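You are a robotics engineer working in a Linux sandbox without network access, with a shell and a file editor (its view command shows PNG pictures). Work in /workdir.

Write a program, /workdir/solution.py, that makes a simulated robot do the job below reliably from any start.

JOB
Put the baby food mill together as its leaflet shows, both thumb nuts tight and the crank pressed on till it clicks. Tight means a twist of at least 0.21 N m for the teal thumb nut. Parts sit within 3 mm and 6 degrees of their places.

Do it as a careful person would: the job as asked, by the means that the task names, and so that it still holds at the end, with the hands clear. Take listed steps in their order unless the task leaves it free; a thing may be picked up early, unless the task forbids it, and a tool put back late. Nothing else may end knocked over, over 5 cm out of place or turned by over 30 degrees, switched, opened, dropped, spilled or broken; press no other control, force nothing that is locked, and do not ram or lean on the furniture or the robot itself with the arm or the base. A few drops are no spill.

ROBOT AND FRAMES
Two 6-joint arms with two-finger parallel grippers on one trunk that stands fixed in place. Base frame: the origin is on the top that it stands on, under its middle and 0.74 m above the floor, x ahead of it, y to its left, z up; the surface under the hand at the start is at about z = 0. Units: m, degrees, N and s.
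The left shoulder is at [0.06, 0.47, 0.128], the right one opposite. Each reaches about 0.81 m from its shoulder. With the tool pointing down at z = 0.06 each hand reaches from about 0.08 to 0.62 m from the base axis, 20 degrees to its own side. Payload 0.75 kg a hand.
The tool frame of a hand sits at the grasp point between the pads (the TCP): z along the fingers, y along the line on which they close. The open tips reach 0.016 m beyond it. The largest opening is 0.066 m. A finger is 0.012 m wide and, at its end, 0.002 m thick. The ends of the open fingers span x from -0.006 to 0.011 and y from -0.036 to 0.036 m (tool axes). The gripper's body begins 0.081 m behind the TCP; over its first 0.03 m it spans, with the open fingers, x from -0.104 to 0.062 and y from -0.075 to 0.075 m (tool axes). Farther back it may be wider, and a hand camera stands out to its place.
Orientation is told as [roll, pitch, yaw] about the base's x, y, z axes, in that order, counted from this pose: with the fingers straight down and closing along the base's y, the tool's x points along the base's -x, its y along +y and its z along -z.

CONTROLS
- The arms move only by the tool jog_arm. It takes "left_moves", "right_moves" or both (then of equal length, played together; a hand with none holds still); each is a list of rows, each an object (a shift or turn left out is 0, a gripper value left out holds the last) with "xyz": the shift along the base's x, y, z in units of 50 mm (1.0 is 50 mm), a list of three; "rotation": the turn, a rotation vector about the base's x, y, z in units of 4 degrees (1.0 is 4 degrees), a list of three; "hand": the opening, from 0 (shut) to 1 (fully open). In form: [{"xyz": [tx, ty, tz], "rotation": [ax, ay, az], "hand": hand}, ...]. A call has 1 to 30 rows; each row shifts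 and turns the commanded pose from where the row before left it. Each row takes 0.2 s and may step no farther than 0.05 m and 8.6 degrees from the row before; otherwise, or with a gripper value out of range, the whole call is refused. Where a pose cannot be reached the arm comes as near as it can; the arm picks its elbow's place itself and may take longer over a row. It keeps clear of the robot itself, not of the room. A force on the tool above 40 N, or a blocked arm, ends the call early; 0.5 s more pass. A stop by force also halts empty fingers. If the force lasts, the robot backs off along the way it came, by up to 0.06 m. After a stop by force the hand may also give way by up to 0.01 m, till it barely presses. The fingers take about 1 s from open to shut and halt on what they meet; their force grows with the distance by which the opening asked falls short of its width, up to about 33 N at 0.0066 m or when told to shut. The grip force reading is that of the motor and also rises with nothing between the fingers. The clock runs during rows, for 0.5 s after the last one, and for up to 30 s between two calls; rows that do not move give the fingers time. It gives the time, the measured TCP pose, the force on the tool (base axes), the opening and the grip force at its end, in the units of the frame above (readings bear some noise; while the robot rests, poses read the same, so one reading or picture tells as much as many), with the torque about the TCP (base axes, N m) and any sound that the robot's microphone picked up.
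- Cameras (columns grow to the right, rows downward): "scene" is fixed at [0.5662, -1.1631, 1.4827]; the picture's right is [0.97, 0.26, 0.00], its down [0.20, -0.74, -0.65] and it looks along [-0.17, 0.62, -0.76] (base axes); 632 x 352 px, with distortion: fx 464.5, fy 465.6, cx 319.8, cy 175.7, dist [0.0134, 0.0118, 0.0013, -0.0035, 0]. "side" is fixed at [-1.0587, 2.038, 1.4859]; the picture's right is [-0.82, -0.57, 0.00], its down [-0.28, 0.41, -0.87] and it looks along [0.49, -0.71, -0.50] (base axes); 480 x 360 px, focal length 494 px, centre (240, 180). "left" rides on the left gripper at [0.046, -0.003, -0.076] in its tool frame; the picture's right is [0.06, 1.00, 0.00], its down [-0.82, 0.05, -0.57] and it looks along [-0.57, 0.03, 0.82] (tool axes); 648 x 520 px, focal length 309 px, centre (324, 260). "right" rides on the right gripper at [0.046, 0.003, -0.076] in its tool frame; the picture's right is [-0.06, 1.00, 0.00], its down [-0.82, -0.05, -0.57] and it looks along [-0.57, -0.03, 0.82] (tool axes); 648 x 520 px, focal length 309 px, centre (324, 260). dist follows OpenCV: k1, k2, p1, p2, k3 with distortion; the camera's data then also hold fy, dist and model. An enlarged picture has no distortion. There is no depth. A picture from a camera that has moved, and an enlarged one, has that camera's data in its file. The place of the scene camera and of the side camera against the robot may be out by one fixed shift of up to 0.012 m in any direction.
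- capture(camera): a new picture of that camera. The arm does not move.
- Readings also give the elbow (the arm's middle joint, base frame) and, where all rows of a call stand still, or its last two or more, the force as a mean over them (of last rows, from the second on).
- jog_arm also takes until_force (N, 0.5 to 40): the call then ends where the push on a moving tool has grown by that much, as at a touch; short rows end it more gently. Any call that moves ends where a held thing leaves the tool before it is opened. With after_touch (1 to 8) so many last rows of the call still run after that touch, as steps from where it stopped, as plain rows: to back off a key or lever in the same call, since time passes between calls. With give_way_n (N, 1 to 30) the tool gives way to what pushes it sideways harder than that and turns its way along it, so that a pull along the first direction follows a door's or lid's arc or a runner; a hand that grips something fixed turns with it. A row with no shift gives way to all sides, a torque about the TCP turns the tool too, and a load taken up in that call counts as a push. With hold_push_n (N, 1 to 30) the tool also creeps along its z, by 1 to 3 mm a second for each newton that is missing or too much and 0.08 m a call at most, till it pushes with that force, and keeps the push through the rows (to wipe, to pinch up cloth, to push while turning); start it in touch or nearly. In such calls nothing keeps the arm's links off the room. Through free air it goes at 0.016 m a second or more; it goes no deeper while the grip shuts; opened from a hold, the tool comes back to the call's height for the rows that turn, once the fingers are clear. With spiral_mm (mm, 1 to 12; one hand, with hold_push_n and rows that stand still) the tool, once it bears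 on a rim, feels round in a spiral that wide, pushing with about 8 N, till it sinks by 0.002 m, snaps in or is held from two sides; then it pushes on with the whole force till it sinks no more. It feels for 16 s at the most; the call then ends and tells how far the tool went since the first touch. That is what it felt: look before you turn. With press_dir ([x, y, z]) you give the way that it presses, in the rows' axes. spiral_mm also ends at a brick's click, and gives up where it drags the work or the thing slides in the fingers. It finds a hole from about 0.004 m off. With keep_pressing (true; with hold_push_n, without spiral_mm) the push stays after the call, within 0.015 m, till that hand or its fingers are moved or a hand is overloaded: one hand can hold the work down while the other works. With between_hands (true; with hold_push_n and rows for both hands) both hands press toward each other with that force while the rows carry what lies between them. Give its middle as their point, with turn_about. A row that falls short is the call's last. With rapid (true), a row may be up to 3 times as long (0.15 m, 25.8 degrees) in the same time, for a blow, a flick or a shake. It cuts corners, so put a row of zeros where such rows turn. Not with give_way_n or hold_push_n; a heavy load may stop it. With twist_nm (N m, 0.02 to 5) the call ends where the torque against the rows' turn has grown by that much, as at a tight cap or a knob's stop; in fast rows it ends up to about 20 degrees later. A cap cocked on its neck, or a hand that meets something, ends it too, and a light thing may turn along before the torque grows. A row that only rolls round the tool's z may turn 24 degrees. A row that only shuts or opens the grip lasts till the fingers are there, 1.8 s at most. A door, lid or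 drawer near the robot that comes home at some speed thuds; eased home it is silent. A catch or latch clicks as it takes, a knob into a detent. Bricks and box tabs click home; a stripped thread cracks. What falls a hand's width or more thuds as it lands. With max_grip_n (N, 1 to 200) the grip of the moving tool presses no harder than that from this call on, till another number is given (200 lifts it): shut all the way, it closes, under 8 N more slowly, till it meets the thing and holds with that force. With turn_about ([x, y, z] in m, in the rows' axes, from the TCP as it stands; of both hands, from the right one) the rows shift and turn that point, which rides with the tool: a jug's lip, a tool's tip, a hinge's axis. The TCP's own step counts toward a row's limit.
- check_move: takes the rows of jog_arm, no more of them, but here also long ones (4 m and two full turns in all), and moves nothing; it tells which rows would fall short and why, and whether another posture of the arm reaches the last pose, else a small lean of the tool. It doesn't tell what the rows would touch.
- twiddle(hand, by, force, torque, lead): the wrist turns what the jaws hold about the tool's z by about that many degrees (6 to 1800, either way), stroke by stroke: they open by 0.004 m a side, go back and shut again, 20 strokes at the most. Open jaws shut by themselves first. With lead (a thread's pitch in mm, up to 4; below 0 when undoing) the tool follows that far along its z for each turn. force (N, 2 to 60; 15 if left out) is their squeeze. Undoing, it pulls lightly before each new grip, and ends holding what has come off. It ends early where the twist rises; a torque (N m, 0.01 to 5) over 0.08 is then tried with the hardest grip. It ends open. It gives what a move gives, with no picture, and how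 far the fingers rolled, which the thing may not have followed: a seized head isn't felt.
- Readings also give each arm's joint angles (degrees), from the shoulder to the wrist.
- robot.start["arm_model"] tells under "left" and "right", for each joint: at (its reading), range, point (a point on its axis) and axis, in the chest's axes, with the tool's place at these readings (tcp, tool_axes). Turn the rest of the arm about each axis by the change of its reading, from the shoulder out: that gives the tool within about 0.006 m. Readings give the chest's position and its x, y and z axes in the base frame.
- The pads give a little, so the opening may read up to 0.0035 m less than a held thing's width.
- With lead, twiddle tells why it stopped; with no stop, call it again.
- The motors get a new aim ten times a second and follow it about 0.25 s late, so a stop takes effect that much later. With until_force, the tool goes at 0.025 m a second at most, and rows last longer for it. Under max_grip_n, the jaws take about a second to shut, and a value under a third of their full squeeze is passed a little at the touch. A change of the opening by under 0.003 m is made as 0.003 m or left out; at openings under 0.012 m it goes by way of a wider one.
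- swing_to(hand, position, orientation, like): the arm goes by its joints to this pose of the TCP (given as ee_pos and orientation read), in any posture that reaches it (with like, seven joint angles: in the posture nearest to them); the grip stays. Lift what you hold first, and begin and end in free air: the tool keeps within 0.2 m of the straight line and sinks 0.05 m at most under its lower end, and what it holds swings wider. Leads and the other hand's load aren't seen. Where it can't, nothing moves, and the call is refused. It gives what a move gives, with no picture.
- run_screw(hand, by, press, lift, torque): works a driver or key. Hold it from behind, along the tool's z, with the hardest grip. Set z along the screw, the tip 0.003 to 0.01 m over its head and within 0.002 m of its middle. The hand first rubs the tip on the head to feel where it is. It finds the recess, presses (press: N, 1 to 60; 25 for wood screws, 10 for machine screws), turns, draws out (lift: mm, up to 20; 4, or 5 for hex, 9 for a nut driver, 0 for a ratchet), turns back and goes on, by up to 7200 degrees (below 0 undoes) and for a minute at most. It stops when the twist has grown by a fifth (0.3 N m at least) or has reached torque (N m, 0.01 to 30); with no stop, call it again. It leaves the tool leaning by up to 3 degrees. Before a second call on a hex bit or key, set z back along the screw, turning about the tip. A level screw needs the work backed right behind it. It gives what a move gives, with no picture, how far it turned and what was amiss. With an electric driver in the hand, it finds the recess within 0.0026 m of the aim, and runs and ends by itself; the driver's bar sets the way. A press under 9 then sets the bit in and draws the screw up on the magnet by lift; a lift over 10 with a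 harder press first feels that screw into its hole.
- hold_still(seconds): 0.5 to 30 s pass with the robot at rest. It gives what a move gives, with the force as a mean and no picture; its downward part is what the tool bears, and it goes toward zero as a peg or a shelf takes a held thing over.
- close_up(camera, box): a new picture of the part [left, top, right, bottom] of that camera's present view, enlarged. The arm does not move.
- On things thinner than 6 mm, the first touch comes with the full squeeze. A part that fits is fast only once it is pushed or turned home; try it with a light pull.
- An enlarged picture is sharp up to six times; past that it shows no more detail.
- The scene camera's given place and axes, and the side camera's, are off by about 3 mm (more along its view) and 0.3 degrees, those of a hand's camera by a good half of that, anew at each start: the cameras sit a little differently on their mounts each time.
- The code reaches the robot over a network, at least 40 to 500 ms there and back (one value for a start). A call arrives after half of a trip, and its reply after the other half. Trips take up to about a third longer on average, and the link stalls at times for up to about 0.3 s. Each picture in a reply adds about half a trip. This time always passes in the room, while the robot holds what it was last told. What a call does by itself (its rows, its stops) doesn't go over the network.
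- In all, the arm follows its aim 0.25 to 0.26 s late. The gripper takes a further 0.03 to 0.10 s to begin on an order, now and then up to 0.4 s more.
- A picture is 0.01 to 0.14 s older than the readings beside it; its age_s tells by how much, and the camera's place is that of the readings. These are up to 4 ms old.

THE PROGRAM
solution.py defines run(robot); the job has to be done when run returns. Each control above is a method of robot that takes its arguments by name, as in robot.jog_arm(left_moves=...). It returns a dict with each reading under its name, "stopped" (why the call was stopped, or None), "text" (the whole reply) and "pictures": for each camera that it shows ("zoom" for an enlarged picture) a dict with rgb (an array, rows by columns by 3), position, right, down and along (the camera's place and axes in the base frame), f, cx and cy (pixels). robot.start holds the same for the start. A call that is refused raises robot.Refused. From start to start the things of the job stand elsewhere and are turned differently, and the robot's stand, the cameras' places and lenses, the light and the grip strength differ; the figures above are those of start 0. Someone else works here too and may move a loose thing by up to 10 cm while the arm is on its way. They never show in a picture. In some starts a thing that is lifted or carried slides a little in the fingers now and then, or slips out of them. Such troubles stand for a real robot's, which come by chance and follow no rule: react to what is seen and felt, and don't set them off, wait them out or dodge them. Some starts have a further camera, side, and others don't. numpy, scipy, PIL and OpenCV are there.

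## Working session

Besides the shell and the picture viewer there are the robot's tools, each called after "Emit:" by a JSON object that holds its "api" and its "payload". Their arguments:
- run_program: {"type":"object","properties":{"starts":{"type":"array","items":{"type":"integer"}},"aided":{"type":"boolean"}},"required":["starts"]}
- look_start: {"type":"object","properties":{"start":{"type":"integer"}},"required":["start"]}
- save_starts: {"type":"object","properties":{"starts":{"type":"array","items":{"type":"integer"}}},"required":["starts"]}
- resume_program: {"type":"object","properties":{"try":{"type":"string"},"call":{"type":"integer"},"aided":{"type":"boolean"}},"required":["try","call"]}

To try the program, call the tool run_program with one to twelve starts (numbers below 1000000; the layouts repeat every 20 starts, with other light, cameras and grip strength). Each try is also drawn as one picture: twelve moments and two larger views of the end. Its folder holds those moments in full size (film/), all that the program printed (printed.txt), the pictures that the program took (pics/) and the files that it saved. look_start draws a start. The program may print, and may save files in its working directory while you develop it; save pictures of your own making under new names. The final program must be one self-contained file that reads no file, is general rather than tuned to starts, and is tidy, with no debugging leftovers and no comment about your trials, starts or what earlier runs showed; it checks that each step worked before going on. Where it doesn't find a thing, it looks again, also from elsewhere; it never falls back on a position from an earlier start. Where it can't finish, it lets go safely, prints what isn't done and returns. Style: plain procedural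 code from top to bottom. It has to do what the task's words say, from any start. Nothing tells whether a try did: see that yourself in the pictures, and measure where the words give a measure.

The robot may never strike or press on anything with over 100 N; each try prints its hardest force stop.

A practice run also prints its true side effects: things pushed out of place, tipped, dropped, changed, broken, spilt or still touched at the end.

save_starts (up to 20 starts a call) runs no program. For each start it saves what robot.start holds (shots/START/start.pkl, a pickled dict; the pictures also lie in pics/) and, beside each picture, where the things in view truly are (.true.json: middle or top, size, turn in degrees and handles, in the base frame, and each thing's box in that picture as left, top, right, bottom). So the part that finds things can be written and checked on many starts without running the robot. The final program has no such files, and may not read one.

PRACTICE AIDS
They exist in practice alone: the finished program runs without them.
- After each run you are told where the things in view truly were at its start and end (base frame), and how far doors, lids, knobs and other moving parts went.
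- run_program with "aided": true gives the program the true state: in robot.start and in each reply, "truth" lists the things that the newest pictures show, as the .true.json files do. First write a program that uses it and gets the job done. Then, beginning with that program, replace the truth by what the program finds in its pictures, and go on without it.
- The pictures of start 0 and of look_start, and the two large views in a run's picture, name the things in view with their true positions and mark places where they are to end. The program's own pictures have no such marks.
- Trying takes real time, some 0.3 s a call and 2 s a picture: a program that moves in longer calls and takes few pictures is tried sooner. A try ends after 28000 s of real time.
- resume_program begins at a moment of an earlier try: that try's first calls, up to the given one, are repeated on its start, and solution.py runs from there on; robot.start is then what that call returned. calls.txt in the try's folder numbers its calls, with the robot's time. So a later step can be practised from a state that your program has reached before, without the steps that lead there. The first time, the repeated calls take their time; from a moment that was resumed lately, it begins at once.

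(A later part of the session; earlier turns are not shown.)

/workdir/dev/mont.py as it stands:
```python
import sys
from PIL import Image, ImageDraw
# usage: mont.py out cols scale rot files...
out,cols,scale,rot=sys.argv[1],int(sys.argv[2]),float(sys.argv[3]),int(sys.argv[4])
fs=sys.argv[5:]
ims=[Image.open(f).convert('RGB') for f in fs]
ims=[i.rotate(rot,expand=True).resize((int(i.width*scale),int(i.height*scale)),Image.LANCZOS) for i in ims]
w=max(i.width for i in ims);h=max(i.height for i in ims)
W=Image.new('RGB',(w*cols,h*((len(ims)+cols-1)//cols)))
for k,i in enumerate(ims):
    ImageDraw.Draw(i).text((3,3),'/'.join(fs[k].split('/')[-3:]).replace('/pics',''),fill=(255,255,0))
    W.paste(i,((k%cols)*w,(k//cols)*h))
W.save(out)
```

```bash
cd /workdir; cat > dev/a1.py <<'E'
import pickle,numpy as np
log=pickle.load(open('runs/005_start0/log.pkl','rb'))
c=np.array(log[0][3]['left_ee_pos'])
for tag,h,rows,r in log:
    for x in rows: c=c+np.array(x.get('xyz',[0,0,0]))*0.05
    if tag in('rot1',): continue
    print(tag,r['clock'],np.round(c*1000,1),np.round((r['left_ee_pos']-c)*1000,1),r['left_orientation'],[x for i,x in enumerate(r['left_joint angles']) if i!=2],r['left_wrist_force'])
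E
python3 dev/a1.py | sed 's/  */ /g'; python3 -c "import matplotlib; print(matplotlib.__version__)"
```

```text
start 0.0 [280.3 67.5 265.6] [0. 0. 0.] [0.8, 0.4, -0.3] [61.3, 23.6, 49.6, 0.0, 107.7, 61.0] [0.7, -0.6, -0.6]
null 1.0 [280.3 67.5 265.6] [0.4 0.2 0. ] [0.9, 0.3, -0.3] [61.3, 23.6, 49.6, -0.1, 107.7, 61.0] [-0.1, 0.9, -0.2]
go 3.3 [295. 100. 220.] [ 0.3 -1.5 -4.7] [-0.5, 1.3, -39.7] [57.3, 16.9, 69.7, 0.9, 94.5, 17.6] [2.8, -5.3, 2.0]
null 4.8 [295. 100. 220.] [ 0.2 -1.3 -4.8] [-0.5, 1.3, -39.9] [57.3, 16.9, 69.9, 0.9, 94.4, 17.4] [2.0, -4.0, 1.9]
null 7.8 [295. 100. 220.] [ 0.1 -1.1 -4.7] [-0.5, 1.3, -39.9] [57.3, 16.8, 69.9, 0.9, 94.4, 17.4] [3.4, -3.8, 1.6]
ax0 8.9 [296.5 100. 220. ] [-1.4 -1. -4.5] [-0.5, 1.3, -40.0] [57.3, 16.8, 70.0, 0.9, 94.4, 17.3] [0.8, -2.9, 0.0]
ax0 10.1 [298. 100. 220.] [-2.2 -0.7 -4.4] [-0.5, 1.2, -40.0] [57.1, 16.7, 70.0, 0.9, 94.4, 17.1] [0.8, -1.7, -1.0]
ax0 11.2 [299.5 100. 220. ] [-2.2 0.2 -3.9] [-0.5, 1.2, -40.0] [56.9, 16.7, 69.9, 0.9, 94.4, 16.9] [-1.1, 1.0, -2.5]
ax0 12.3 [301. 100. 220.] [-2.5 1.1 -3.5] [-0.6, 1.2, -40.0] [56.7, 16.7, 69.9, 0.9, 94.4, 16.7] [-0.7, 0.0, -2.1]
ax0 13.5 [302.5 100. 220. ] [-2.8 0.2 -1. ] [-0.7, 0.8, -40.0] [56.6, 16.7, 69.4, 0.9, 94.5, 16.6] [-1.3, 3.0, -1.6]
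ax0 14.6 [304. 100. 220.] [-3.1 0.7 0.3] [-0.7, 0.7, -40.0] [56.5, 16.7, 69.1, 0.9, 94.7, 16.5] [-2.2, 4.0, -1.9]
ax0 15.7 [305.5 100. 220. ] [-3.4 0.4 2.2] [-0.8, 0.5, -40.0] [56.4, 16.8, 68.7, 0.9, 94.8, 16.4] [-0.7, 2.7, -1.3]
ax0 16.8 [307. 100. 220.] [-3.7 1.2 2.2] [-0.8, 0.5, -40.0] [56.2, 16.8, 68.7, 0.9, 94.8, 16.2] [-2.5, 2.8, -1.2]
ax0 17.9 [305.5 100. 220. ] [-1.7 0.8 1.1] [-0.7, 0.6, -40.0] [56.2, 17.0, 68.6, 0.9, 94.8, 16.2] [-1.0, 0.7, 1.1]
ax0 19.0 [304. 100. 220.] [-0.2 0.8 1. ] [-0.7, 0.6, -40.0] [56.2, 17.0, 68.6, 0.9, 94.8, 16.2] [-0.2, 0.1, 0.2]
ax0 20.1 [302.5 100. 220. ] [0.6 0.4 0.5] [-0.7, 0.6, -40.0] [56.2, 17.0, 68.7, 0.9, 94.7, 16.3] [1.8, -2.4, 1.4]
ax0 21.2 [301. 100. 220.] [ 1.8 1. -0.8] [-0.7, 0.8, -40.0] [56.3, 17.0, 69.0, 0.9, 94.7, 16.3] [2.6, -2.7, 1.4]
ax0 22.4 [299.5 100. 220. ] [ 1.8 0.8 -2.5] [-0.6, 1.0, -40.0] [56.4, 16.9, 69.3, 0.9, 94.5, 16.4] [2.0, -3.9, 2.6]
ax0 23.5 [298. 100. 220.] [ 2. 0.8 -3.1] [-0.6, 1.1, -40.0] [56.6, 16.9, 69.5, 0.9, 94.5, 16.6] [1.9, -3.4, 1.2]
ax0 24.6 [296.5 100. 220. ] [ 1.5 0. -4. ] [-0.5, 1.2, -40.0] [56.9, 16.9, 69.7, 0.9, 94.5, 16.9] [3.9, -5.0, 2.0]
ax0 25.8 [295. 100. 220.] [ 1.8 -0.4 -5.3] [-0.5, 1.3, -40.0] [57.0, 16.8, 70.0, 0.9, 94.3, 17.0] [3.7, -4.1, 2.0]
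ax0 26.9 [293.5 100. 220. ] [ 1.6 -1.2 -4.6] [-0.5, 1.2, -40.0] [57.3, 16.7, 70.1, 0.9, 94.3, 17.3] [2.7, -5.6, 1.9]
ax0 28.0 [292. 100. 220.] [ 1.8 0.5 -4.7] [-0.5, 1.3, -40.0] [57.3, 16.4, 70.6, 0.9, 94.1, 17.3] [2.6, -5.1, 1.7]
ax0 29.2 [290.5 100. 220. ] [ 0.9 0.9 -4.7] [-0.5, 1.3, -40.0] [57.5, 16.0, 71.2, 0.9, 94.0, 17.5] [3.0, -4.7, 2.7]
ax0 30.3 [289. 100. 220.] [ 1.1 0.7 -4.5] [-0.5, 1.3, -40.0] [57.7, 15.9, 71.3, 0.9, 94.0, 17.7] [2.9, -4.8, 1.5]
ax0 31.4 [290.5 100. 220. ] [-0.5 0.8 -4.4] [-0.5, 1.3, -40.0] [57.7, 15.8, 71.3, 0.9, 94.0, 17.7] [1.7, -3.0, -0.2]
ax0 32.6 [292. 100. 220.] [-2. 0.8 -4.2] [-0.5, 1.3, -40.0] [57.7, 15.8, 71.3, 0.9, 94.0, 17.7] [0.7, -1.8, -0.2]
ax0 33.7 [293.5 100. 220. ] [-3.5 0.8 -3.8] [-0.5, 1.2, -40.0] [57.7, 15.8, 71.3, 0.9, 94.0, 17.7] [-1.1, 1.1, -1.4]
ax0 34.8 [295. 100. 220.] [-2.5 1.6 -3. ] [-0.6, 1.0, -40.0] [57.4, 15.8, 71.1, 0.9, 94.0, 17.4] [-1.3, 2.7, -1.7]
ax1 36.1 [295. 101.5 220. ] [-2. 0.3 -2.8] [-0.6, 1.0, -40.0] [57.3, 15.8, 71.0, 0.9, 94.0, 17.3] [-1.1, 0.5, -0.6]
ax1 37.2 [295. 103. 220.] [-1. -0.6 -2.7] [-0.6, 1.0, -40.0] [57.1, 15.8, 71.0, 0.9, 94.0, 17.1] [1.0, -1.5, 1.0]
ax1 38.4 [295. 104.5 220. ] [-0.1 -1.4 -2.5] [-0.6, 1.0, -40.0] [57.0, 15.8, 71.0, 0.9, 94.0, 17.0] [1.1, -1.5, 0.7]
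ax1 39.5 [295. 106. 220.] [ 0. -2.3 -3. ] [-0.6, 1.1, -40.0] [56.9, 15.8, 71.2, 0.9, 94.0, 16.9] [3.3, -4.0, 1.7]
ax1 40.6 [295. 107.5 220. ] [-0.3 -1.4 -4.1] [-0.5, 1.3, -40.0] [56.8, 15.4, 71.8, 0.9, 93.9, 16.8] [3.6, -4.4, 2.3]
ax1 41.8 [295. 109. 220.] [-0.6 -1.8 -4.9] [-0.5, 1.3, -40.0] [56.7, 15.2, 72.4, 0.9, 93.6, 16.7] [2.3, -4.5, 1.3]
ax1 42.9 [295. 110.5 220. ] [-1.1 -1.1 -4.7] [-0.5, 1.3, -40.1] [56.7, 14.8, 72.9, 0.9, 93.5, 16.6] [3.6, -5.0, 1.9]
ax1 44.0 [295. 112. 220.] [-1.2 -2.2 -4.4] [-0.5, 1.3, -40.0] [56.6, 14.7, 73.0, 0.9, 93.5, 16.6] [2.5, -4.4, 1.3]
ax1 45.2 [295. 110.5 220. ] [-1.3 -0.6 -4.3] [-0.5, 1.3, -40.0] [56.6, 14.7, 73.0, 0.9, 93.5, 16.6] [1.5, -1.7, -0.2]
ax1 46.3 [295. 109. 220.] [-1.3 0.6 -3.9] [-0.5, 1.2, -40.0] [56.6, 14.6, 73.0, 0.9, 93.5, 16.6] [0.6, -1.3, -1.1]
ax1 47.5 [295. 107.5 220. ] [-1.3 2. -3.5] [-0.5, 1.2, -40.0] [56.6, 14.6, 72.9, 0.9, 93.5, 16.6] [-0.7, 1.8, -1.8]
ax1 48.6 [295. 106. 220.] [-1.2 3.2 -2.8] [-0.6, 1.1, -40.0] [56.7, 14.6, 72.8, 0.9, 93.5, 16.7] [-1.8, 2.9, -1.8]
ax1 49.8 [295. 104.5 220. ] [-0.7 3.6 -0.9] [-0.7, 0.7, -40.0] [56.7, 14.6, 72.4, 0.9, 93.5, 16.7] [-2.1, 2.7, -1.4]
ax1 50.9 [295. 103. 220.] [-0.8 3.8 0.3] [-0.7, 0.5, -40.0] [56.8, 14.7, 72.1, 0.9, 93.6, 16.8] [-1.8, 4.2, -1.9]
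ax1 52.0 [295. 101.5 220. ] [-0.5 3.3 0.9] [-0.8, 0.5, -40.0] [56.9, 15.1, 71.4, 0.9, 93.8, 16.9] [-2.9, 3.0, -1.6]
ax1 53.1 [295. 100. 220.] [-0.9 2.8 1.6] [-0.7, 0.5, -40.0] [57.1, 15.4, 70.8, 0.9, 94.1, 17.1] [-2.4, 3.6, -2.7]
ax1 54.2 [295. 98.5 220. ] [-0.7 2.8 1.8] [-0.8, 0.5, -40.0] [57.2, 15.7, 70.4, 0.9, 94.2, 17.2] [-2.4, 2.9, -2.2]
ax1 55.4 [295. 97. 220.] [-0.5 3.8 1.9] [-0.8, 0.4, -40.0] [57.2, 15.8, 70.2, 0.9, 94.3, 17.2] [-2.0, 3.7, -2.0]
ax1 56.5 [295. 95.5 220. ] [-1.3 3.1 1.5] [-0.8, 0.4, -40.0] [57.4, 16.1, 69.8, 0.9, 94.3, 17.4] [-2.4, 4.0, -2.6]
ax1 57.7 [295. 94. 220.] [-1.1 4.1 0.9] [-0.7, 0.5, -40.0] [57.4, 16.2, 69.7, 0.9, 94.3, 17.5] [-2.5, 4.0, -2.8]
ax1 58.9 [295. 95.5 220. ] [-0.8 2.1 1.1] [-0.8, 0.4, -40.0] [57.5, 16.3, 69.6, 0.9, 94.3, 17.5] [-1.4, 2.3, -2.4]
ax1 60.0 [295. 97. 220.] [-0.9 0.4 1.3] [-0.8, 0.4, -40.0] [57.5, 16.3, 69.6, 0.9, 94.3, 17.5] [0.2, -0.6, -0.5]
ax1 61.1 [295. 98.5 220. ] [-0.8 -1. 1.2] [-0.8, 0.4, -40.0] [57.4, 16.3, 69.6, 0.9, 94.3, 17.5] [0.7, -1.6, 0.2]
ax1 62.2 [295. 100. 220.] [-0.1 -1.3 0.2] [-0.7, 0.6, -40.0] [57.3, 16.3, 69.7, 0.9, 94.3, 17.3] [1.3, -3.1, 2.3]
ax2 63.4 [295. 100. 221.5] [-0.2 -1.1 -1.6] [-0.7, 0.6, -40.0] [57.3, 16.3, 69.8, 0.9, 94.3, 17.3] [0.7, -1.4, 0.7]
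ax2 64.5 [295. 100. 223.] [-0.6 -0.2 -3. ] [-0.6, 0.9, -40.0] [57.3, 16.3, 69.8, 0.9, 94.6, 17.3] [-1.2, 0.7, -0.8]
ax2 65.6 [295. 100. 224.5] [-0.8 0.2 -4.3] [-0.6, 1.0, -40.0] [57.3, 16.3, 69.8, 0.9, 94.7, 17.3] [0.7, 0.7, -1.1]
ax2 66.7 [295. 100. 226.] [-0.9 0.8 -3.7] [-0.5, 1.1, -40.0] [57.3, 16.3, 69.4, 0.9, 95.2, 17.3] [-0.8, 1.6, -2.3]
ax2 67.8 [295. 100. 227.5] [-1. 1.1 -4.8] [-0.5, 1.2, -40.0] [57.3, 16.3, 69.4, 0.9, 95.4, 17.3] [-1.5, 1.4, -2.0]
ax2 68.9 [295. 100. 229.] [-1.3 1.1 -4. ] [-0.6, 1.1, -40.0] [57.2, 16.3, 68.9, 0.9, 95.7, 17.3] [-1.0, 2.0, -2.4]
ax2 70.1 [295. 100. 230.5] [-0.9 0.7 -3. ] [-0.6, 1.0, -40.0] [57.2, 16.3, 68.5, 0.9, 96.1, 17.3] [-1.2, 2.7, -3.0]
ax2 71.2 [295. 100. 232.] [-1.2 0.9 -2.9] [-0.6, 1.0, -40.0] [57.2, 16.3, 68.1, 0.9, 96.4, 17.3] [-0.9, 1.9, -1.3]
ax2 72.3 [295. 100. 230.5] [-0.9 0.7 -0.5] [-0.6, 0.9, -40.0] [57.2, 16.3, 67.9, 0.9, 96.5, 17.3] [-0.6, 1.5, -1.2]
ax2 73.4 [295. 100. 229.] [-0.4 -0.1 0.4] [-0.7, 0.6, -40.0] [57.2, 16.2, 68.1, 0.9, 96.1, 17.3] [1.2, -1.8, 1.8]
ax2 74.5 [295. 100. 227.5] [-0.3 -0.2 1.8] [-0.7, 0.6, -40.0] [57.2, 16.2, 68.1, 0.9, 96.1, 17.3] [0.6, -1.6, 0.9]
ax2 75.6 [295. 100. 226.] [ 0. -0.3 2.6] [-0.7, 0.5, -40.0] [57.2, 16.2, 68.3, 0.9, 95.8, 17.3] [1.2, -2.6, 1.2]
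ax2 76.8 [295. 100. 224.5] [-0.3 0. 1.1] [-0.7, 0.7, -40.0] [57.2, 16.2, 68.8, 0.9, 95.4, 17.3] [1.7, -2.4, 0.9]
ax2 77.9 [295. 100. 223.] [-0.3 0.2 -0.1] [-0.7, 0.7, -40.0] [57.2, 16.2, 69.4, 0.9, 95.0, 17.3] [2.4, -4.1, 1.8]
ax2 79.0 [295. 100. 221.5] [-0.4 0.1 0.5] [-0.7, 0.7, -40.0] [57.2, 16.2, 69.6, 0.9, 94.8, 17.3] [1.7, -3.2, 1.2]
ax2 80.2 [295. 100. 220.] [-0.4 0. -0.2] [-0.7, 0.8, -40.0] [57.2, 16.2, 70.0, 0.9, 94.4, 17.2] [2.2, -2.9, 1.4]
ax2 81.3 [295. 100. 218.5] [-0.5 0.2 -1.1] [-0.6, 0.9, -40.0] [57.2, 16.2, 70.5, 0.9, 94.0, 17.2] [1.6, -3.4, 2.2]
ax2 82.4 [295. 100. 217.] [-0.3 -0.1 -0.1] [-0.7, 0.7, -40.0] [57.2, 16.1, 70.6, 0.9, 93.8, 17.2] [2.4, -3.4, 0.8]
ax2 83.6 [295. 100. 215.5] [-0.4 0.3 0.1] [-0.6, 0.8, -40.0] [57.2, 16.1, 70.9, 0.9, 93.6, 17.2] [2.0, -3.4, 1.8]
ax2 84.7 [295. 100. 214.] [ 0.1 -0.2 0.2] [-0.7, 0.7, -40.0] [57.2, 16.1, 71.1, 0.9, 93.2, 17.2] [1.6, -3.7, 1.7]
ax2 85.8 [295. 100. 215.5] [-0.2 0. -1.7] [-0.7, 0.8, -40.0] [57.2, 16.1, 71.3, 0.9, 93.2, 17.2] [0.5, -1.6, 1.6]
ax2 87.0 [295. 100. 217.] [-0.7 0.7 -3.4] [-0.6, 1.0, -40.0] [57.2, 16.1, 71.3, 0.9, 93.4, 17.2] [0.1, 0.1, -0.1]
ax2 88.1 [295. 100. 218.5] [-1. 1.3 -3.6] [-0.6, 1.1, -40.0] [57.2, 16.1, 71.1, 0.9, 93.8, 17.2] [-1.7, 1.7, -1.7]
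ax2 89.2 [295. 100. 220.] [-1.1 1.4 -4.1] [-0.5, 1.2, -40.0] [57.2, 16.1, 70.9, 0.9, 94.0, 17.2] [-0.9, 1.7, -1.6]
rot0 90.4 [295. 100. 220.] [-1.3 2.3 -0.6] [-0.4, 1.3, -40.0] [57.2, 16.1, 70.2, 0.8, 94.8, 17.2] [-2.4, 2.9, -1.7]
rot0 91.7 [295. 100. 220.] [-0.9 3.5 0.9] [0.2, 1.4, -39.9] [57.3, 16.1, 69.9, 0.3, 95.5, 17.4] [-1.8, 3.0, -1.2]
rot0 92.8 [295. 100. 220.] [-1.7 2.4 1.1] [0.6, 1.7, -39.9] [57.6, 16.6, 69.2, 0.0, 96.0, 17.7] [-2.2, 3.7, -2.8]
rot0 93.9 [295. 100. 220.] [-1. 2.3 1.3] [0.9, 2.0, -39.8] [57.6, 16.9, 68.7, -0.3, 96.6, 17.7] [-1.7, 2.9, -3.0]
rot0 95.1 [295. 100. 220.] [-0.6 2.4 1.5] [1.2, 2.3, -39.8] [57.7, 17.3, 68.1, -0.5, 97.2, 17.8] [-1.3, 3.5, -1.8]
rot0 96.2 [295. 100. 220.] [-1. 1.4 1.6] [1.2, 2.3, -39.8] [57.8, 17.4, 67.9, -0.5, 97.3, 17.9] [-3.0, 3.6, -2.1]
rot0 97.3 [295. 100. 220.] [-0.8 -0.5 1.6] [0.8, 1.9, -39.8] [57.8, 17.4, 67.8, -0.2, 96.8, 17.9] [1.2, -2.5, 1.4]
rot0 98.4 [295. 100. 220.] [-1.1 -1.4 -4.7] [0.4, 2.0, -39.8] [57.7, 17.4, 69.1, 0.2, 95.6, 17.8] [2.8, -4.3, 0.8]
rot0 99.5 [295. 100. 220.] [-0.3 -1.6 -5. ] [0.2, 1.5, -39.8] [57.6, 17.2, 69.5, 0.3, 94.9, 17.7] [2.8, -4.6, 2.3]
rot0 100.7 [295. 100. 220.] [-0.2 -1.4 -5.2] [0.1, 1.4, -39.8] [57.5, 17.0, 69.7, 0.3, 94.7, 17.7] [3.3, -4.7, 1.6]
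rot0 101.8 [295. 100. 220.] [-0.3 -0.8 -5. ] [-0.6, 1.2, -39.7] [57.3, 16.6, 70.4, 1.0, 94.0, 17.5] [2.7, -3.6, 1.5]
rot0 103.0 [295. 100. 220.] [-0.6 -1.2 -4.7] [-0.9, 0.7, -40.2] [57.2, 16.2, 70.9, 1.1, 93.3, 17.0] [3.3, -4.3, 1.8]
rot0 104.3 [295. 100. 220.] [ 0.5 -1.4 -4.8] [-1.7, 0.3, -40.2] [56.9, 15.9, 71.3, 1.7, 92.7, 16.7] [2.1, -4.5, 1.5]
rot0 105.4 [295. 100. 220.] [-0.2 -0.2 -4.6] [-1.6, 0.5, -40.2] [56.9, 15.7, 71.5, 1.7, 92.8, 16.7] [0.7, 0.6, -1.7]
rot0 106.5 [295. 100. 220.] [-0.1 1.6 -2.8] [-1.0, 0.6, -40.2] [57.0, 15.7, 71.2, 1.2, 93.4, 16.8] [-0.8, 1.9, -1.7]
rot0 107.6 [295. 100. 220.] [-0.7 1.5 0.4] [-1.0, 0.7, -40.2] [57.1, 15.7, 70.6, 1.1, 94.1, 16.9] [-1.4, 2.8, -2.1]
rot2 126.8 [295. 100. 220.] [-2.8 0.7 -2.3] [-0.4, 1.0, -40.0] [57.5, 15.9, 70.8, 0.7, 94.2, 17.5] [-0.6, 1.7, -2.0]
rot2 128.0 [295. 100. 220.] [-2.8 0.6 -2. ] [-0.4, 1.0, -39.3] [57.5, 15.9, 70.7, 0.7, 94.2, 18.2] [-0.9, 1.6, -1.5]
rot2 129.1 [295. 100. 220.] [-2.7 0.5 -1.8] [-0.4, 0.9, -38.6] [57.5, 15.9, 70.7, 0.7, 94.2, 18.9] [-1.7, 1.6, -1.6]
rot2 130.2 [295. 100. 220.] [-2.6 0.7 -1.5] [-0.4, 0.9, -38.0] [57.5, 15.9, 70.6, 0.7, 94.2, 19.5] [-1.3, 1.0, -1.4]
rot2 131.4 [295. 100. 220.] [-2.5 0.6 -1.3] [-0.4, 0.9, -37.3] [57.5, 15.9, 70.6, 0.7, 94.2, 20.2] [-0.2, 0.8, -0.8]
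rot2 132.5 [295. 100. 220.] [-2.4 0.6 -1.1] [-0.4, 0.8, -37.3] [57.5, 15.9, 70.6, 0.7, 94.2, 20.1] [-1.0, 1.1, -1.8]
rot2 133.7 [295. 100. 220.] [-2.3 0.5 -1. ] [-0.5, 0.8, -38.2] [57.5, 15.9, 70.6, 0.7, 94.2, 19.2] [-0.2, 1.7, -1.8]
rot2 134.8 [295. 100. 220.] [-2. 0.6 -0.8] [-0.5, 0.8, -38.8] [57.5, 15.9, 70.5, 0.7, 94.2, 18.7] [-0.7, 1.6, -1.2]
rot2 135.9 [295. 100. 220.] [-1.8 0.5 -0.6] [-0.5, 0.7, -39.3] [57.5, 15.9, 70.5, 0.7, 94.2, 18.2] [0.4, -0.4, 0.2]
rot2 137.1 [295. 100. 220.] [-1.7 0.4 -0.6] [-0.5, 0.7, -39.7] [57.5, 15.9, 70.5, 0.7, 94.1, 17.7] [1.0, 0.2, 0.0]
rot2 138.2 [295. 100. 220.] [-1.6 0.7 -0.5] [-0.7, 0.8, -40.5] [57.3, 15.9, 70.5, 0.9, 94.2, 16.8] [-1.2, 2.3, -1.0]
rot2 139.3 [295. 100. 220.] [-1.8 0.9 -0.2] [-0.6, 0.8, -41.0] [57.3, 15.9, 70.5, 0.8, 94.3, 16.4] [0.0, 0.8, -0.5]
rot2 140.5 [295. 100. 220.] [-1.5 0.6 -0.1] [-0.7, 0.6, -41.6] [57.3, 15.9, 70.5, 0.8, 94.1, 15.7] [1.6, -1.9, 0.8]
rot2 141.6 [295. 100. 220.] [-1.4 1. -0.1] [-0.6, 0.7, -41.4] [57.3, 15.9, 70.5, 0.7, 94.2, 15.9] [-1.2, 1.1, -1.4]
rot2 142.8 [295. 100. 220.] [-1.7 1. 0. ] [-0.6, 0.7, -40.9] [57.3, 15.9, 70.4, 0.8, 94.2, 16.4] [0.2, 0.2, -0.7]
rot2 143.9 [295. 100. 220.] [-2. 1. 0.1] [-0.7, 0.8, -40.1] [57.3, 15.9, 70.4, 0.9, 94.3, 17.2] [0.2, -0.1, 1.3]Traceback (most recent call last):
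  File "<string>", line 1, in <module>
    import matplotlib; print(matplotlib.__version__)
    ^^^^^^^^^^^^^^^^^
ModuleNotFoundError: No module named 'matplotlib'
```

```bash
cd /workdir; cat > dev/base.py <<'E'
import numpy as np, cv2, pickle, time
from scipy.spatial.transform import Rotation as Rot
R0=np.diag([-1.,1.,-1.])
S={'cmd':{},'log':[]}
def ori(r,p,y): return Rot.from_euler('xyz',[r,p,y],degrees=True).as_matrix()@R0
def pose(h):
    r=S['last']; return np.array(r[h+'_ee_pos'],float), ori(*r[h+'_orientation'])
def init(robot):
    S['robot']=robot; S['last']=robot.start
    for h in ('left','right'): S['cmd'][h]=pose(h)
def call(name,**k):
    r=getattr(S['robot'],name)(**k)
    if 'left_ee_pos' in r: S['last']=r
    return r
def rows_to(p0,R0_,p1,R1,hand=None,step=0.03,astep=6):
    rv=Rot.from_matrix(R1@R0_.T).as_rotvec(degrees=True); d=np.array(p1)-p0
    n=int(max(1,np.ceil(np.linalg.norm(d)/step),np.ceil(np.linalg.norm(rv)/astep)))
    rows=[{'xyz':list(d/n/0.05),'rotation':list(rv/n/4)} for _ in range(n)]
    if hand is not None:
        for r in rows: r['hand']=hand
    return rows
def go(h,p,R,hand=None,**k):
    p0,Rc=S['cmd'][h]
    rows=rows_to(p0,Rc,p,R,hand)+[{}]*2
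    S['cmd'][h]=(np.array(p,float),R)
    while rows:
        r=call('jog_arm',**{h+'_moves':rows[:30]},**k); rows=rows[30:]
        if r['stopped']:
            S['cmd'][h]=pose(h); print(h,'->',np.round(p,4),'got',r[h+'_ee_pos'],r[h+'_orientation'],r['stopped']); break
    return r
def grip(h,w):
    return call('jog_arm',**{h+'_moves':[{'hand':w}]})
def project(pic,P):
    d=np.atleast_2d(P)-pic['position']
    z=d@pic['along']
    return np.c_[pic['cx']+pic['f']*(d@pic['right'])/z, pic['cy']+pic['f']*(d@pic['down'])/z]
def camat(h):
    p,R=pose(h); s=1 if h=='left' else -1
    al=np.array([-0.57,0.03*s,0.82]); al/=np.linalg.norm(al)
    ri=np.array([0.06*s,1,0.]); ri-=al*(ri@al); ri/=np.linalg.norm(ri); dn=np.cross(al,ri)
    return dict(position=p+R@[0.046,-0.003*s,-0.076],right=R@ri,down=R@dn,along=R@al,f=309.4,cx=324,cy=260)
def keep(h,pic,tag):
    pic=dict(pic); pic['hand']=h; pic['read']={k:v for k,v in S['last'].items() if k not in('pictures','text')}
    pickle.dump(pic,open(tag+'.pkl','wb')); cv2.imwrite(tag+'.png',pic['rgb'][::-1,::-1,::-1]); return pic
def snap(h,tag): return keep(h,call('capture',camera=h)['pictures'][h],tag)
def zoom(h,P,w,tag):
    c=camat(h); u,v=project(c,P)[0]; dist=(np.array(P)-c['position'])@c['along']
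    a=min(324,max(54,w/2/dist*c['f'])); b=a*520/648
    u=np.clip(u,a,648-a); v=np.clip(v,b,520-b)
    r=call('close_up',camera=h,box=[int(u-a),int(v-b),int(u+a),int(v+b)])
    return keep(h,r['pictures']['zoom'],tag)
def aim(h,P,dist,el,az,off=12,roll=0):
    s=1 if h=='left' else -1
    d=np.array([np.cos(np.radians(el))*np.cos(np.radians(az)),np.cos(np.radians(el))*np.sin(np.radians(az)),-np.sin(np.radians(el))])
    R=Rot.from_rotvec(d*roll,degrees=True).as_matrix()@ori(0,el-90+off,az)
    go(h,np.array(P)-d*dist-R@[0.046,-0.003*s,-0.076],R)
E
cat dev/base.py > solution.py; cat >> solution.py <<'E'
def run(robot):
    init(robot)
    st=[t for t in robot.start['truth'] if 'stand' in t['name']][0]['centre']
    C=np.array([st[0],st[1],0.06])
    k=0
    for el,az,d,roll in [(80,-60,.27,0),(80,-20,.27,0),(80,20,.27,0),(80,-100,.27,0),(80,-140,.27,0),(60,-90,.27,0),(45,-60,.27,0),(45,-60,.27,20),(45,-60,.27,-20),(35,-30,.27,0),(60,0,.27,0),(60,-40,.33,0),(80,-60,.27,0)]:
        aim('left',C,d,el,az,roll=roll); zoom('left',C,0.30,f'sl{k:02d}'); k+=1
    go('left',[0.2,0.3,0.3],ori(0,0,-40))
    k=0
    for el,az,d,roll in [(60,66,.27,0),(60,30,.27,0),(60,100,.27,0),(45,60,.27,0),(45,60,.27,20),(45,60,.27,-20),(35,30,.27,0),(70,60,.27,0)]:
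        aim('right',C,d,el,az,roll=roll); zoom('right',C,0.30,f'sr{k:02d}'); k+=1
    go('right',[0.25,-0.25,0.25],ori(0,0,40))
    go('left',[0.13,0.15,0.12],ori(0,25,-70))
    for w in (1,0.7,0.4,0.15,0):
        grip('left',w); snap('left',f'fl{int(w*100):03d}'); keep('left',call('close_up',camera='left',box=[204,120,444,312])['pictures']['zoom'],f'flz{int(w*100):03d}')
    grip('left',1)
    go('left',[0.16,0.13,0.16],ori(0,0,0))
    go('right',[0.16,-0.25,0.2],ori(0,-55,90))
    snap('right','gA')
    go('left',[0.16,0.13,0.16],ori(0,0,-90))
    snap('right','gB')
E
```

```text
(no output)
```

Emit:
{"api": "run_program", "payload": {"starts": [0,4,11], "aided": true}}

```text
start 0: the program ran to its end; ended at 113 s after 66 calls; force stops 0; side effects: none; picture: runs/006_start0/film.png
truly, at the start (base frame, m): food mill stand middle [0.295, 0.07, 0.077], turned -90.0 degrees; green catch cup middle [0.27, 0.27, 0.028], turned -90.0 degrees; orange mill hopper middle [0.385, 0.325, 0.033], turned -90.0 degrees; sieve disc middle [0.342, -0.337, 0.009], turned 27.0 degrees; yellow mill paddle middle [0.407, -0.293, 0.042], turned -91.0 degrees; green spacer sleeve middle [0.343, -0.248, 0.016], turned 99.0 degrees; cream mill bridge middle [0.26, -0.185, 0.01], turned -90.0 degrees; teal thumb nut middle [0.33, -0.185, 0.012], turned -90.0 degrees; teal thumb nut middle [0.08, -0.212, 0.008], turned -130.0 degrees; red mill crank middle [0.228, 0.437, 0.017], turned 125.0 degrees; paddle tray middle [0.335, -0.185, 0.01], turned -90.0 degrees; hopper tray middle [0.335, 0.325, 0.01], turned -90.0 degrees; food mill leaflet middle [0.599, 0.223, 0.133], turned -88.0 degrees
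truly, at the end (base frame, m): food mill stand middle [0.295, 0.07, 0.077], turned -90.0 degrees; green catch cup middle [0.27, 0.27, 0.028], turned -90.0 degrees; orange mill hopper middle [0.385, 0.325, 0.033], turned -90.0 degrees; sieve disc middle [0.342, -0.337, 0.009], turned 27.0 degrees; yellow mill paddle middle [0.407, -0.293, 0.042], turned -91.0 degrees; green spacer sleeve middle [0.343, -0.248, 0.016], turned 99.0 degrees; cream mill bridge middle [0.26, -0.185, 0.01], turned -90.0 degrees; teal thumb nut middle [0.33, -0.185, 0.012], turned -90.0 degrees; red mill crank middle [0.228, 0.437, 0.017], turned 125.0 degrees; paddle tray middle [0.335, -0.185, 0.01], turned -90.0 degrees; hopper tray middle [0.335, 0.325, 0.01], turned -90.0 degrees

start 4: the program ran to its end; ended at 90 s after 66 calls; force stops 0; side effects: none; picture: runs/006_start4/film.png
truly, at the start (base frame, m): food mill stand middle [0.295, 0.07, 0.077], turned -90.0 degrees; green catch cup middle [0.277, 0.479, 0.024], turned -114.0 degrees; orange mill hopper middle [0.385, 0.325, 0.033], turned -90.0 degrees; sieve disc middle [0.405, -0.13, 0.013], turned -90.0 degrees; yellow mill paddle middle [0.462, -0.349, 0.038], turned -69.0 degrees; green spacer sleeve middle [0.372, -0.243, 0.016], turned -74.0 degrees; cream mill bridge middle [0.26, -0.185, 0.01], turned -90.0 degrees; teal thumb nut middle [0.33, -0.185, 0.012], turned -90.0 degrees; teal thumb nut middle [0.301, -0.33, 0.008], turned 118.0 degrees; red mill crank middle [0.23, 0.371, 0.014], turned -72.0 degrees; paddle tray middle [0.335, -0.185, 0.01], turned -90.0 degrees; food mill leaflet middle [0.608, 0.194, 0.133], turned -91.0 degrees; hopper tray middle [0.335, 0.325,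 0.01], turned -90.0 degrees
truly, at the end (base frame, m): food mill stand middle [0.295, 0.07, 0.077], turned -90.0 degrees; green catch cup middle [0.277, 0.479, 0.024], turned -114.0 degrees; orange mill hopper middle [0.385, 0.325, 0.033], turned -90.0 degrees; sieve disc middle [0.405, -0.13, 0.013], turned -90.0 degrees; yellow mill paddle middle [0.462, -0.349, 0.038], turned -69.0 degrees; green spacer sleeve middle [0.372, -0.243, 0.016], turned -74.0 degrees; cream mill bridge middle [0.26, -0.185, 0.01], turned -90.0 degrees; teal thumb nut middle [0.33, -0.185, 0.012], turned -90.0 degrees; teal thumb nut middle [0.301, -0.33, 0.008], turned 118.0 degrees; red mill crank middle [0.23, 0.371, 0.014], turned -72.0 degrees; paddle tray middle [0.335, -0.185, 0.01], turned -90.0 degrees; hopper tray middle [0.335, 0.325, 0.01], turned -90.0 degrees

start 11: the program ran to its end; ended at 104 s after 66 calls; force stops 0; side effects: none; picture: runs/006_start11/film.png
truly, at the start (base frame, m): food mill stand middle [0.295, 0.02, 0.077], turned -90.0 degrees; green catch cup middle [0.27, 0.22, 0.028], turned -90.0 degrees; orange mill hopper middle [0.385, 0.275, 0.033], turned -90.0 degrees; sieve disc middle [0.405, -0.18, 0.013], turned -90.0 degrees; yellow mill paddle middle [0.343, -0.385, 0.038], turned 16.0 degrees; green spacer sleeve middle [0.445, -0.262, 0.016], turned -113.0 degrees; cream mill bridge middle [0.26, -0.235, 0.01], turned -90.0 degrees; teal thumb nut middle [0.33, -0.235, 0.012], turned -90.0 degrees; teal thumb nut middle [0.097, -0.241, 0.008], turned -92.0 degrees; red mill crank middle [0.272, 0.434, 0.01], turned 20.0 degrees; paddle tray middle [0.335, -0.235, 0.01], turned -90.0 degrees; hopper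 tray middle [0.335, 0.275, 0.01], turned -90.0 degrees; food mill leaflet middle [0.592, 0.145, 0.133], turned -87.0 degrees
truly, at the end (base frame, m): food mill stand middle [0.295, 0.02, 0.077], turned -90.0 degrees; green catch cup middle [0.27, 0.22, 0.028], turned -90.0 degrees; orange mill hopper middle [0.385, 0.275, 0.033], turned -90.0 degrees; sieve disc middle [0.405, -0.18, 0.013], turned -90.0 degrees; yellow mill paddle middle [0.343, -0.385, 0.038], turned 16.0 degrees; green spacer sleeve middle [0.445, -0.262, 0.016], turned -113.0 degrees; cream mill bridge middle [0.26, -0.235, 0.01], turned -90.0 degrees; teal thumb nut middle [0.33, -0.235, 0.012], turned -90.0 degrees; teal thumb nut middle [0.097, -0.241, 0.008], turned -92.0 degrees; red mill crank middle [0.272, 0.434, 0.01], turned 20.0 degrees; paddle tray middle [0.335, -0.235, 0.01], turned -90.0 degrees; hopper tray middle [0.335, 0.275, 0.01], turned -90.0 degrees; food mill leaflet middle [0.592, 0.145, 0.133], turned -87.0 degrees
```

```bash
cd /workdir; P=runs/006_start0; python3 dev/mont.py dev/m.png 3 1 0 $P/gA.png $P/gB.png $P/fl100.png $P/fl040.png $P/flz015.png $P/flz100.png;  python3 dev/mont.py dev/m2.png 5 0.5 0 $P/sl*.png $P/sr0[0-6].png
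```

```text
(no output)
```

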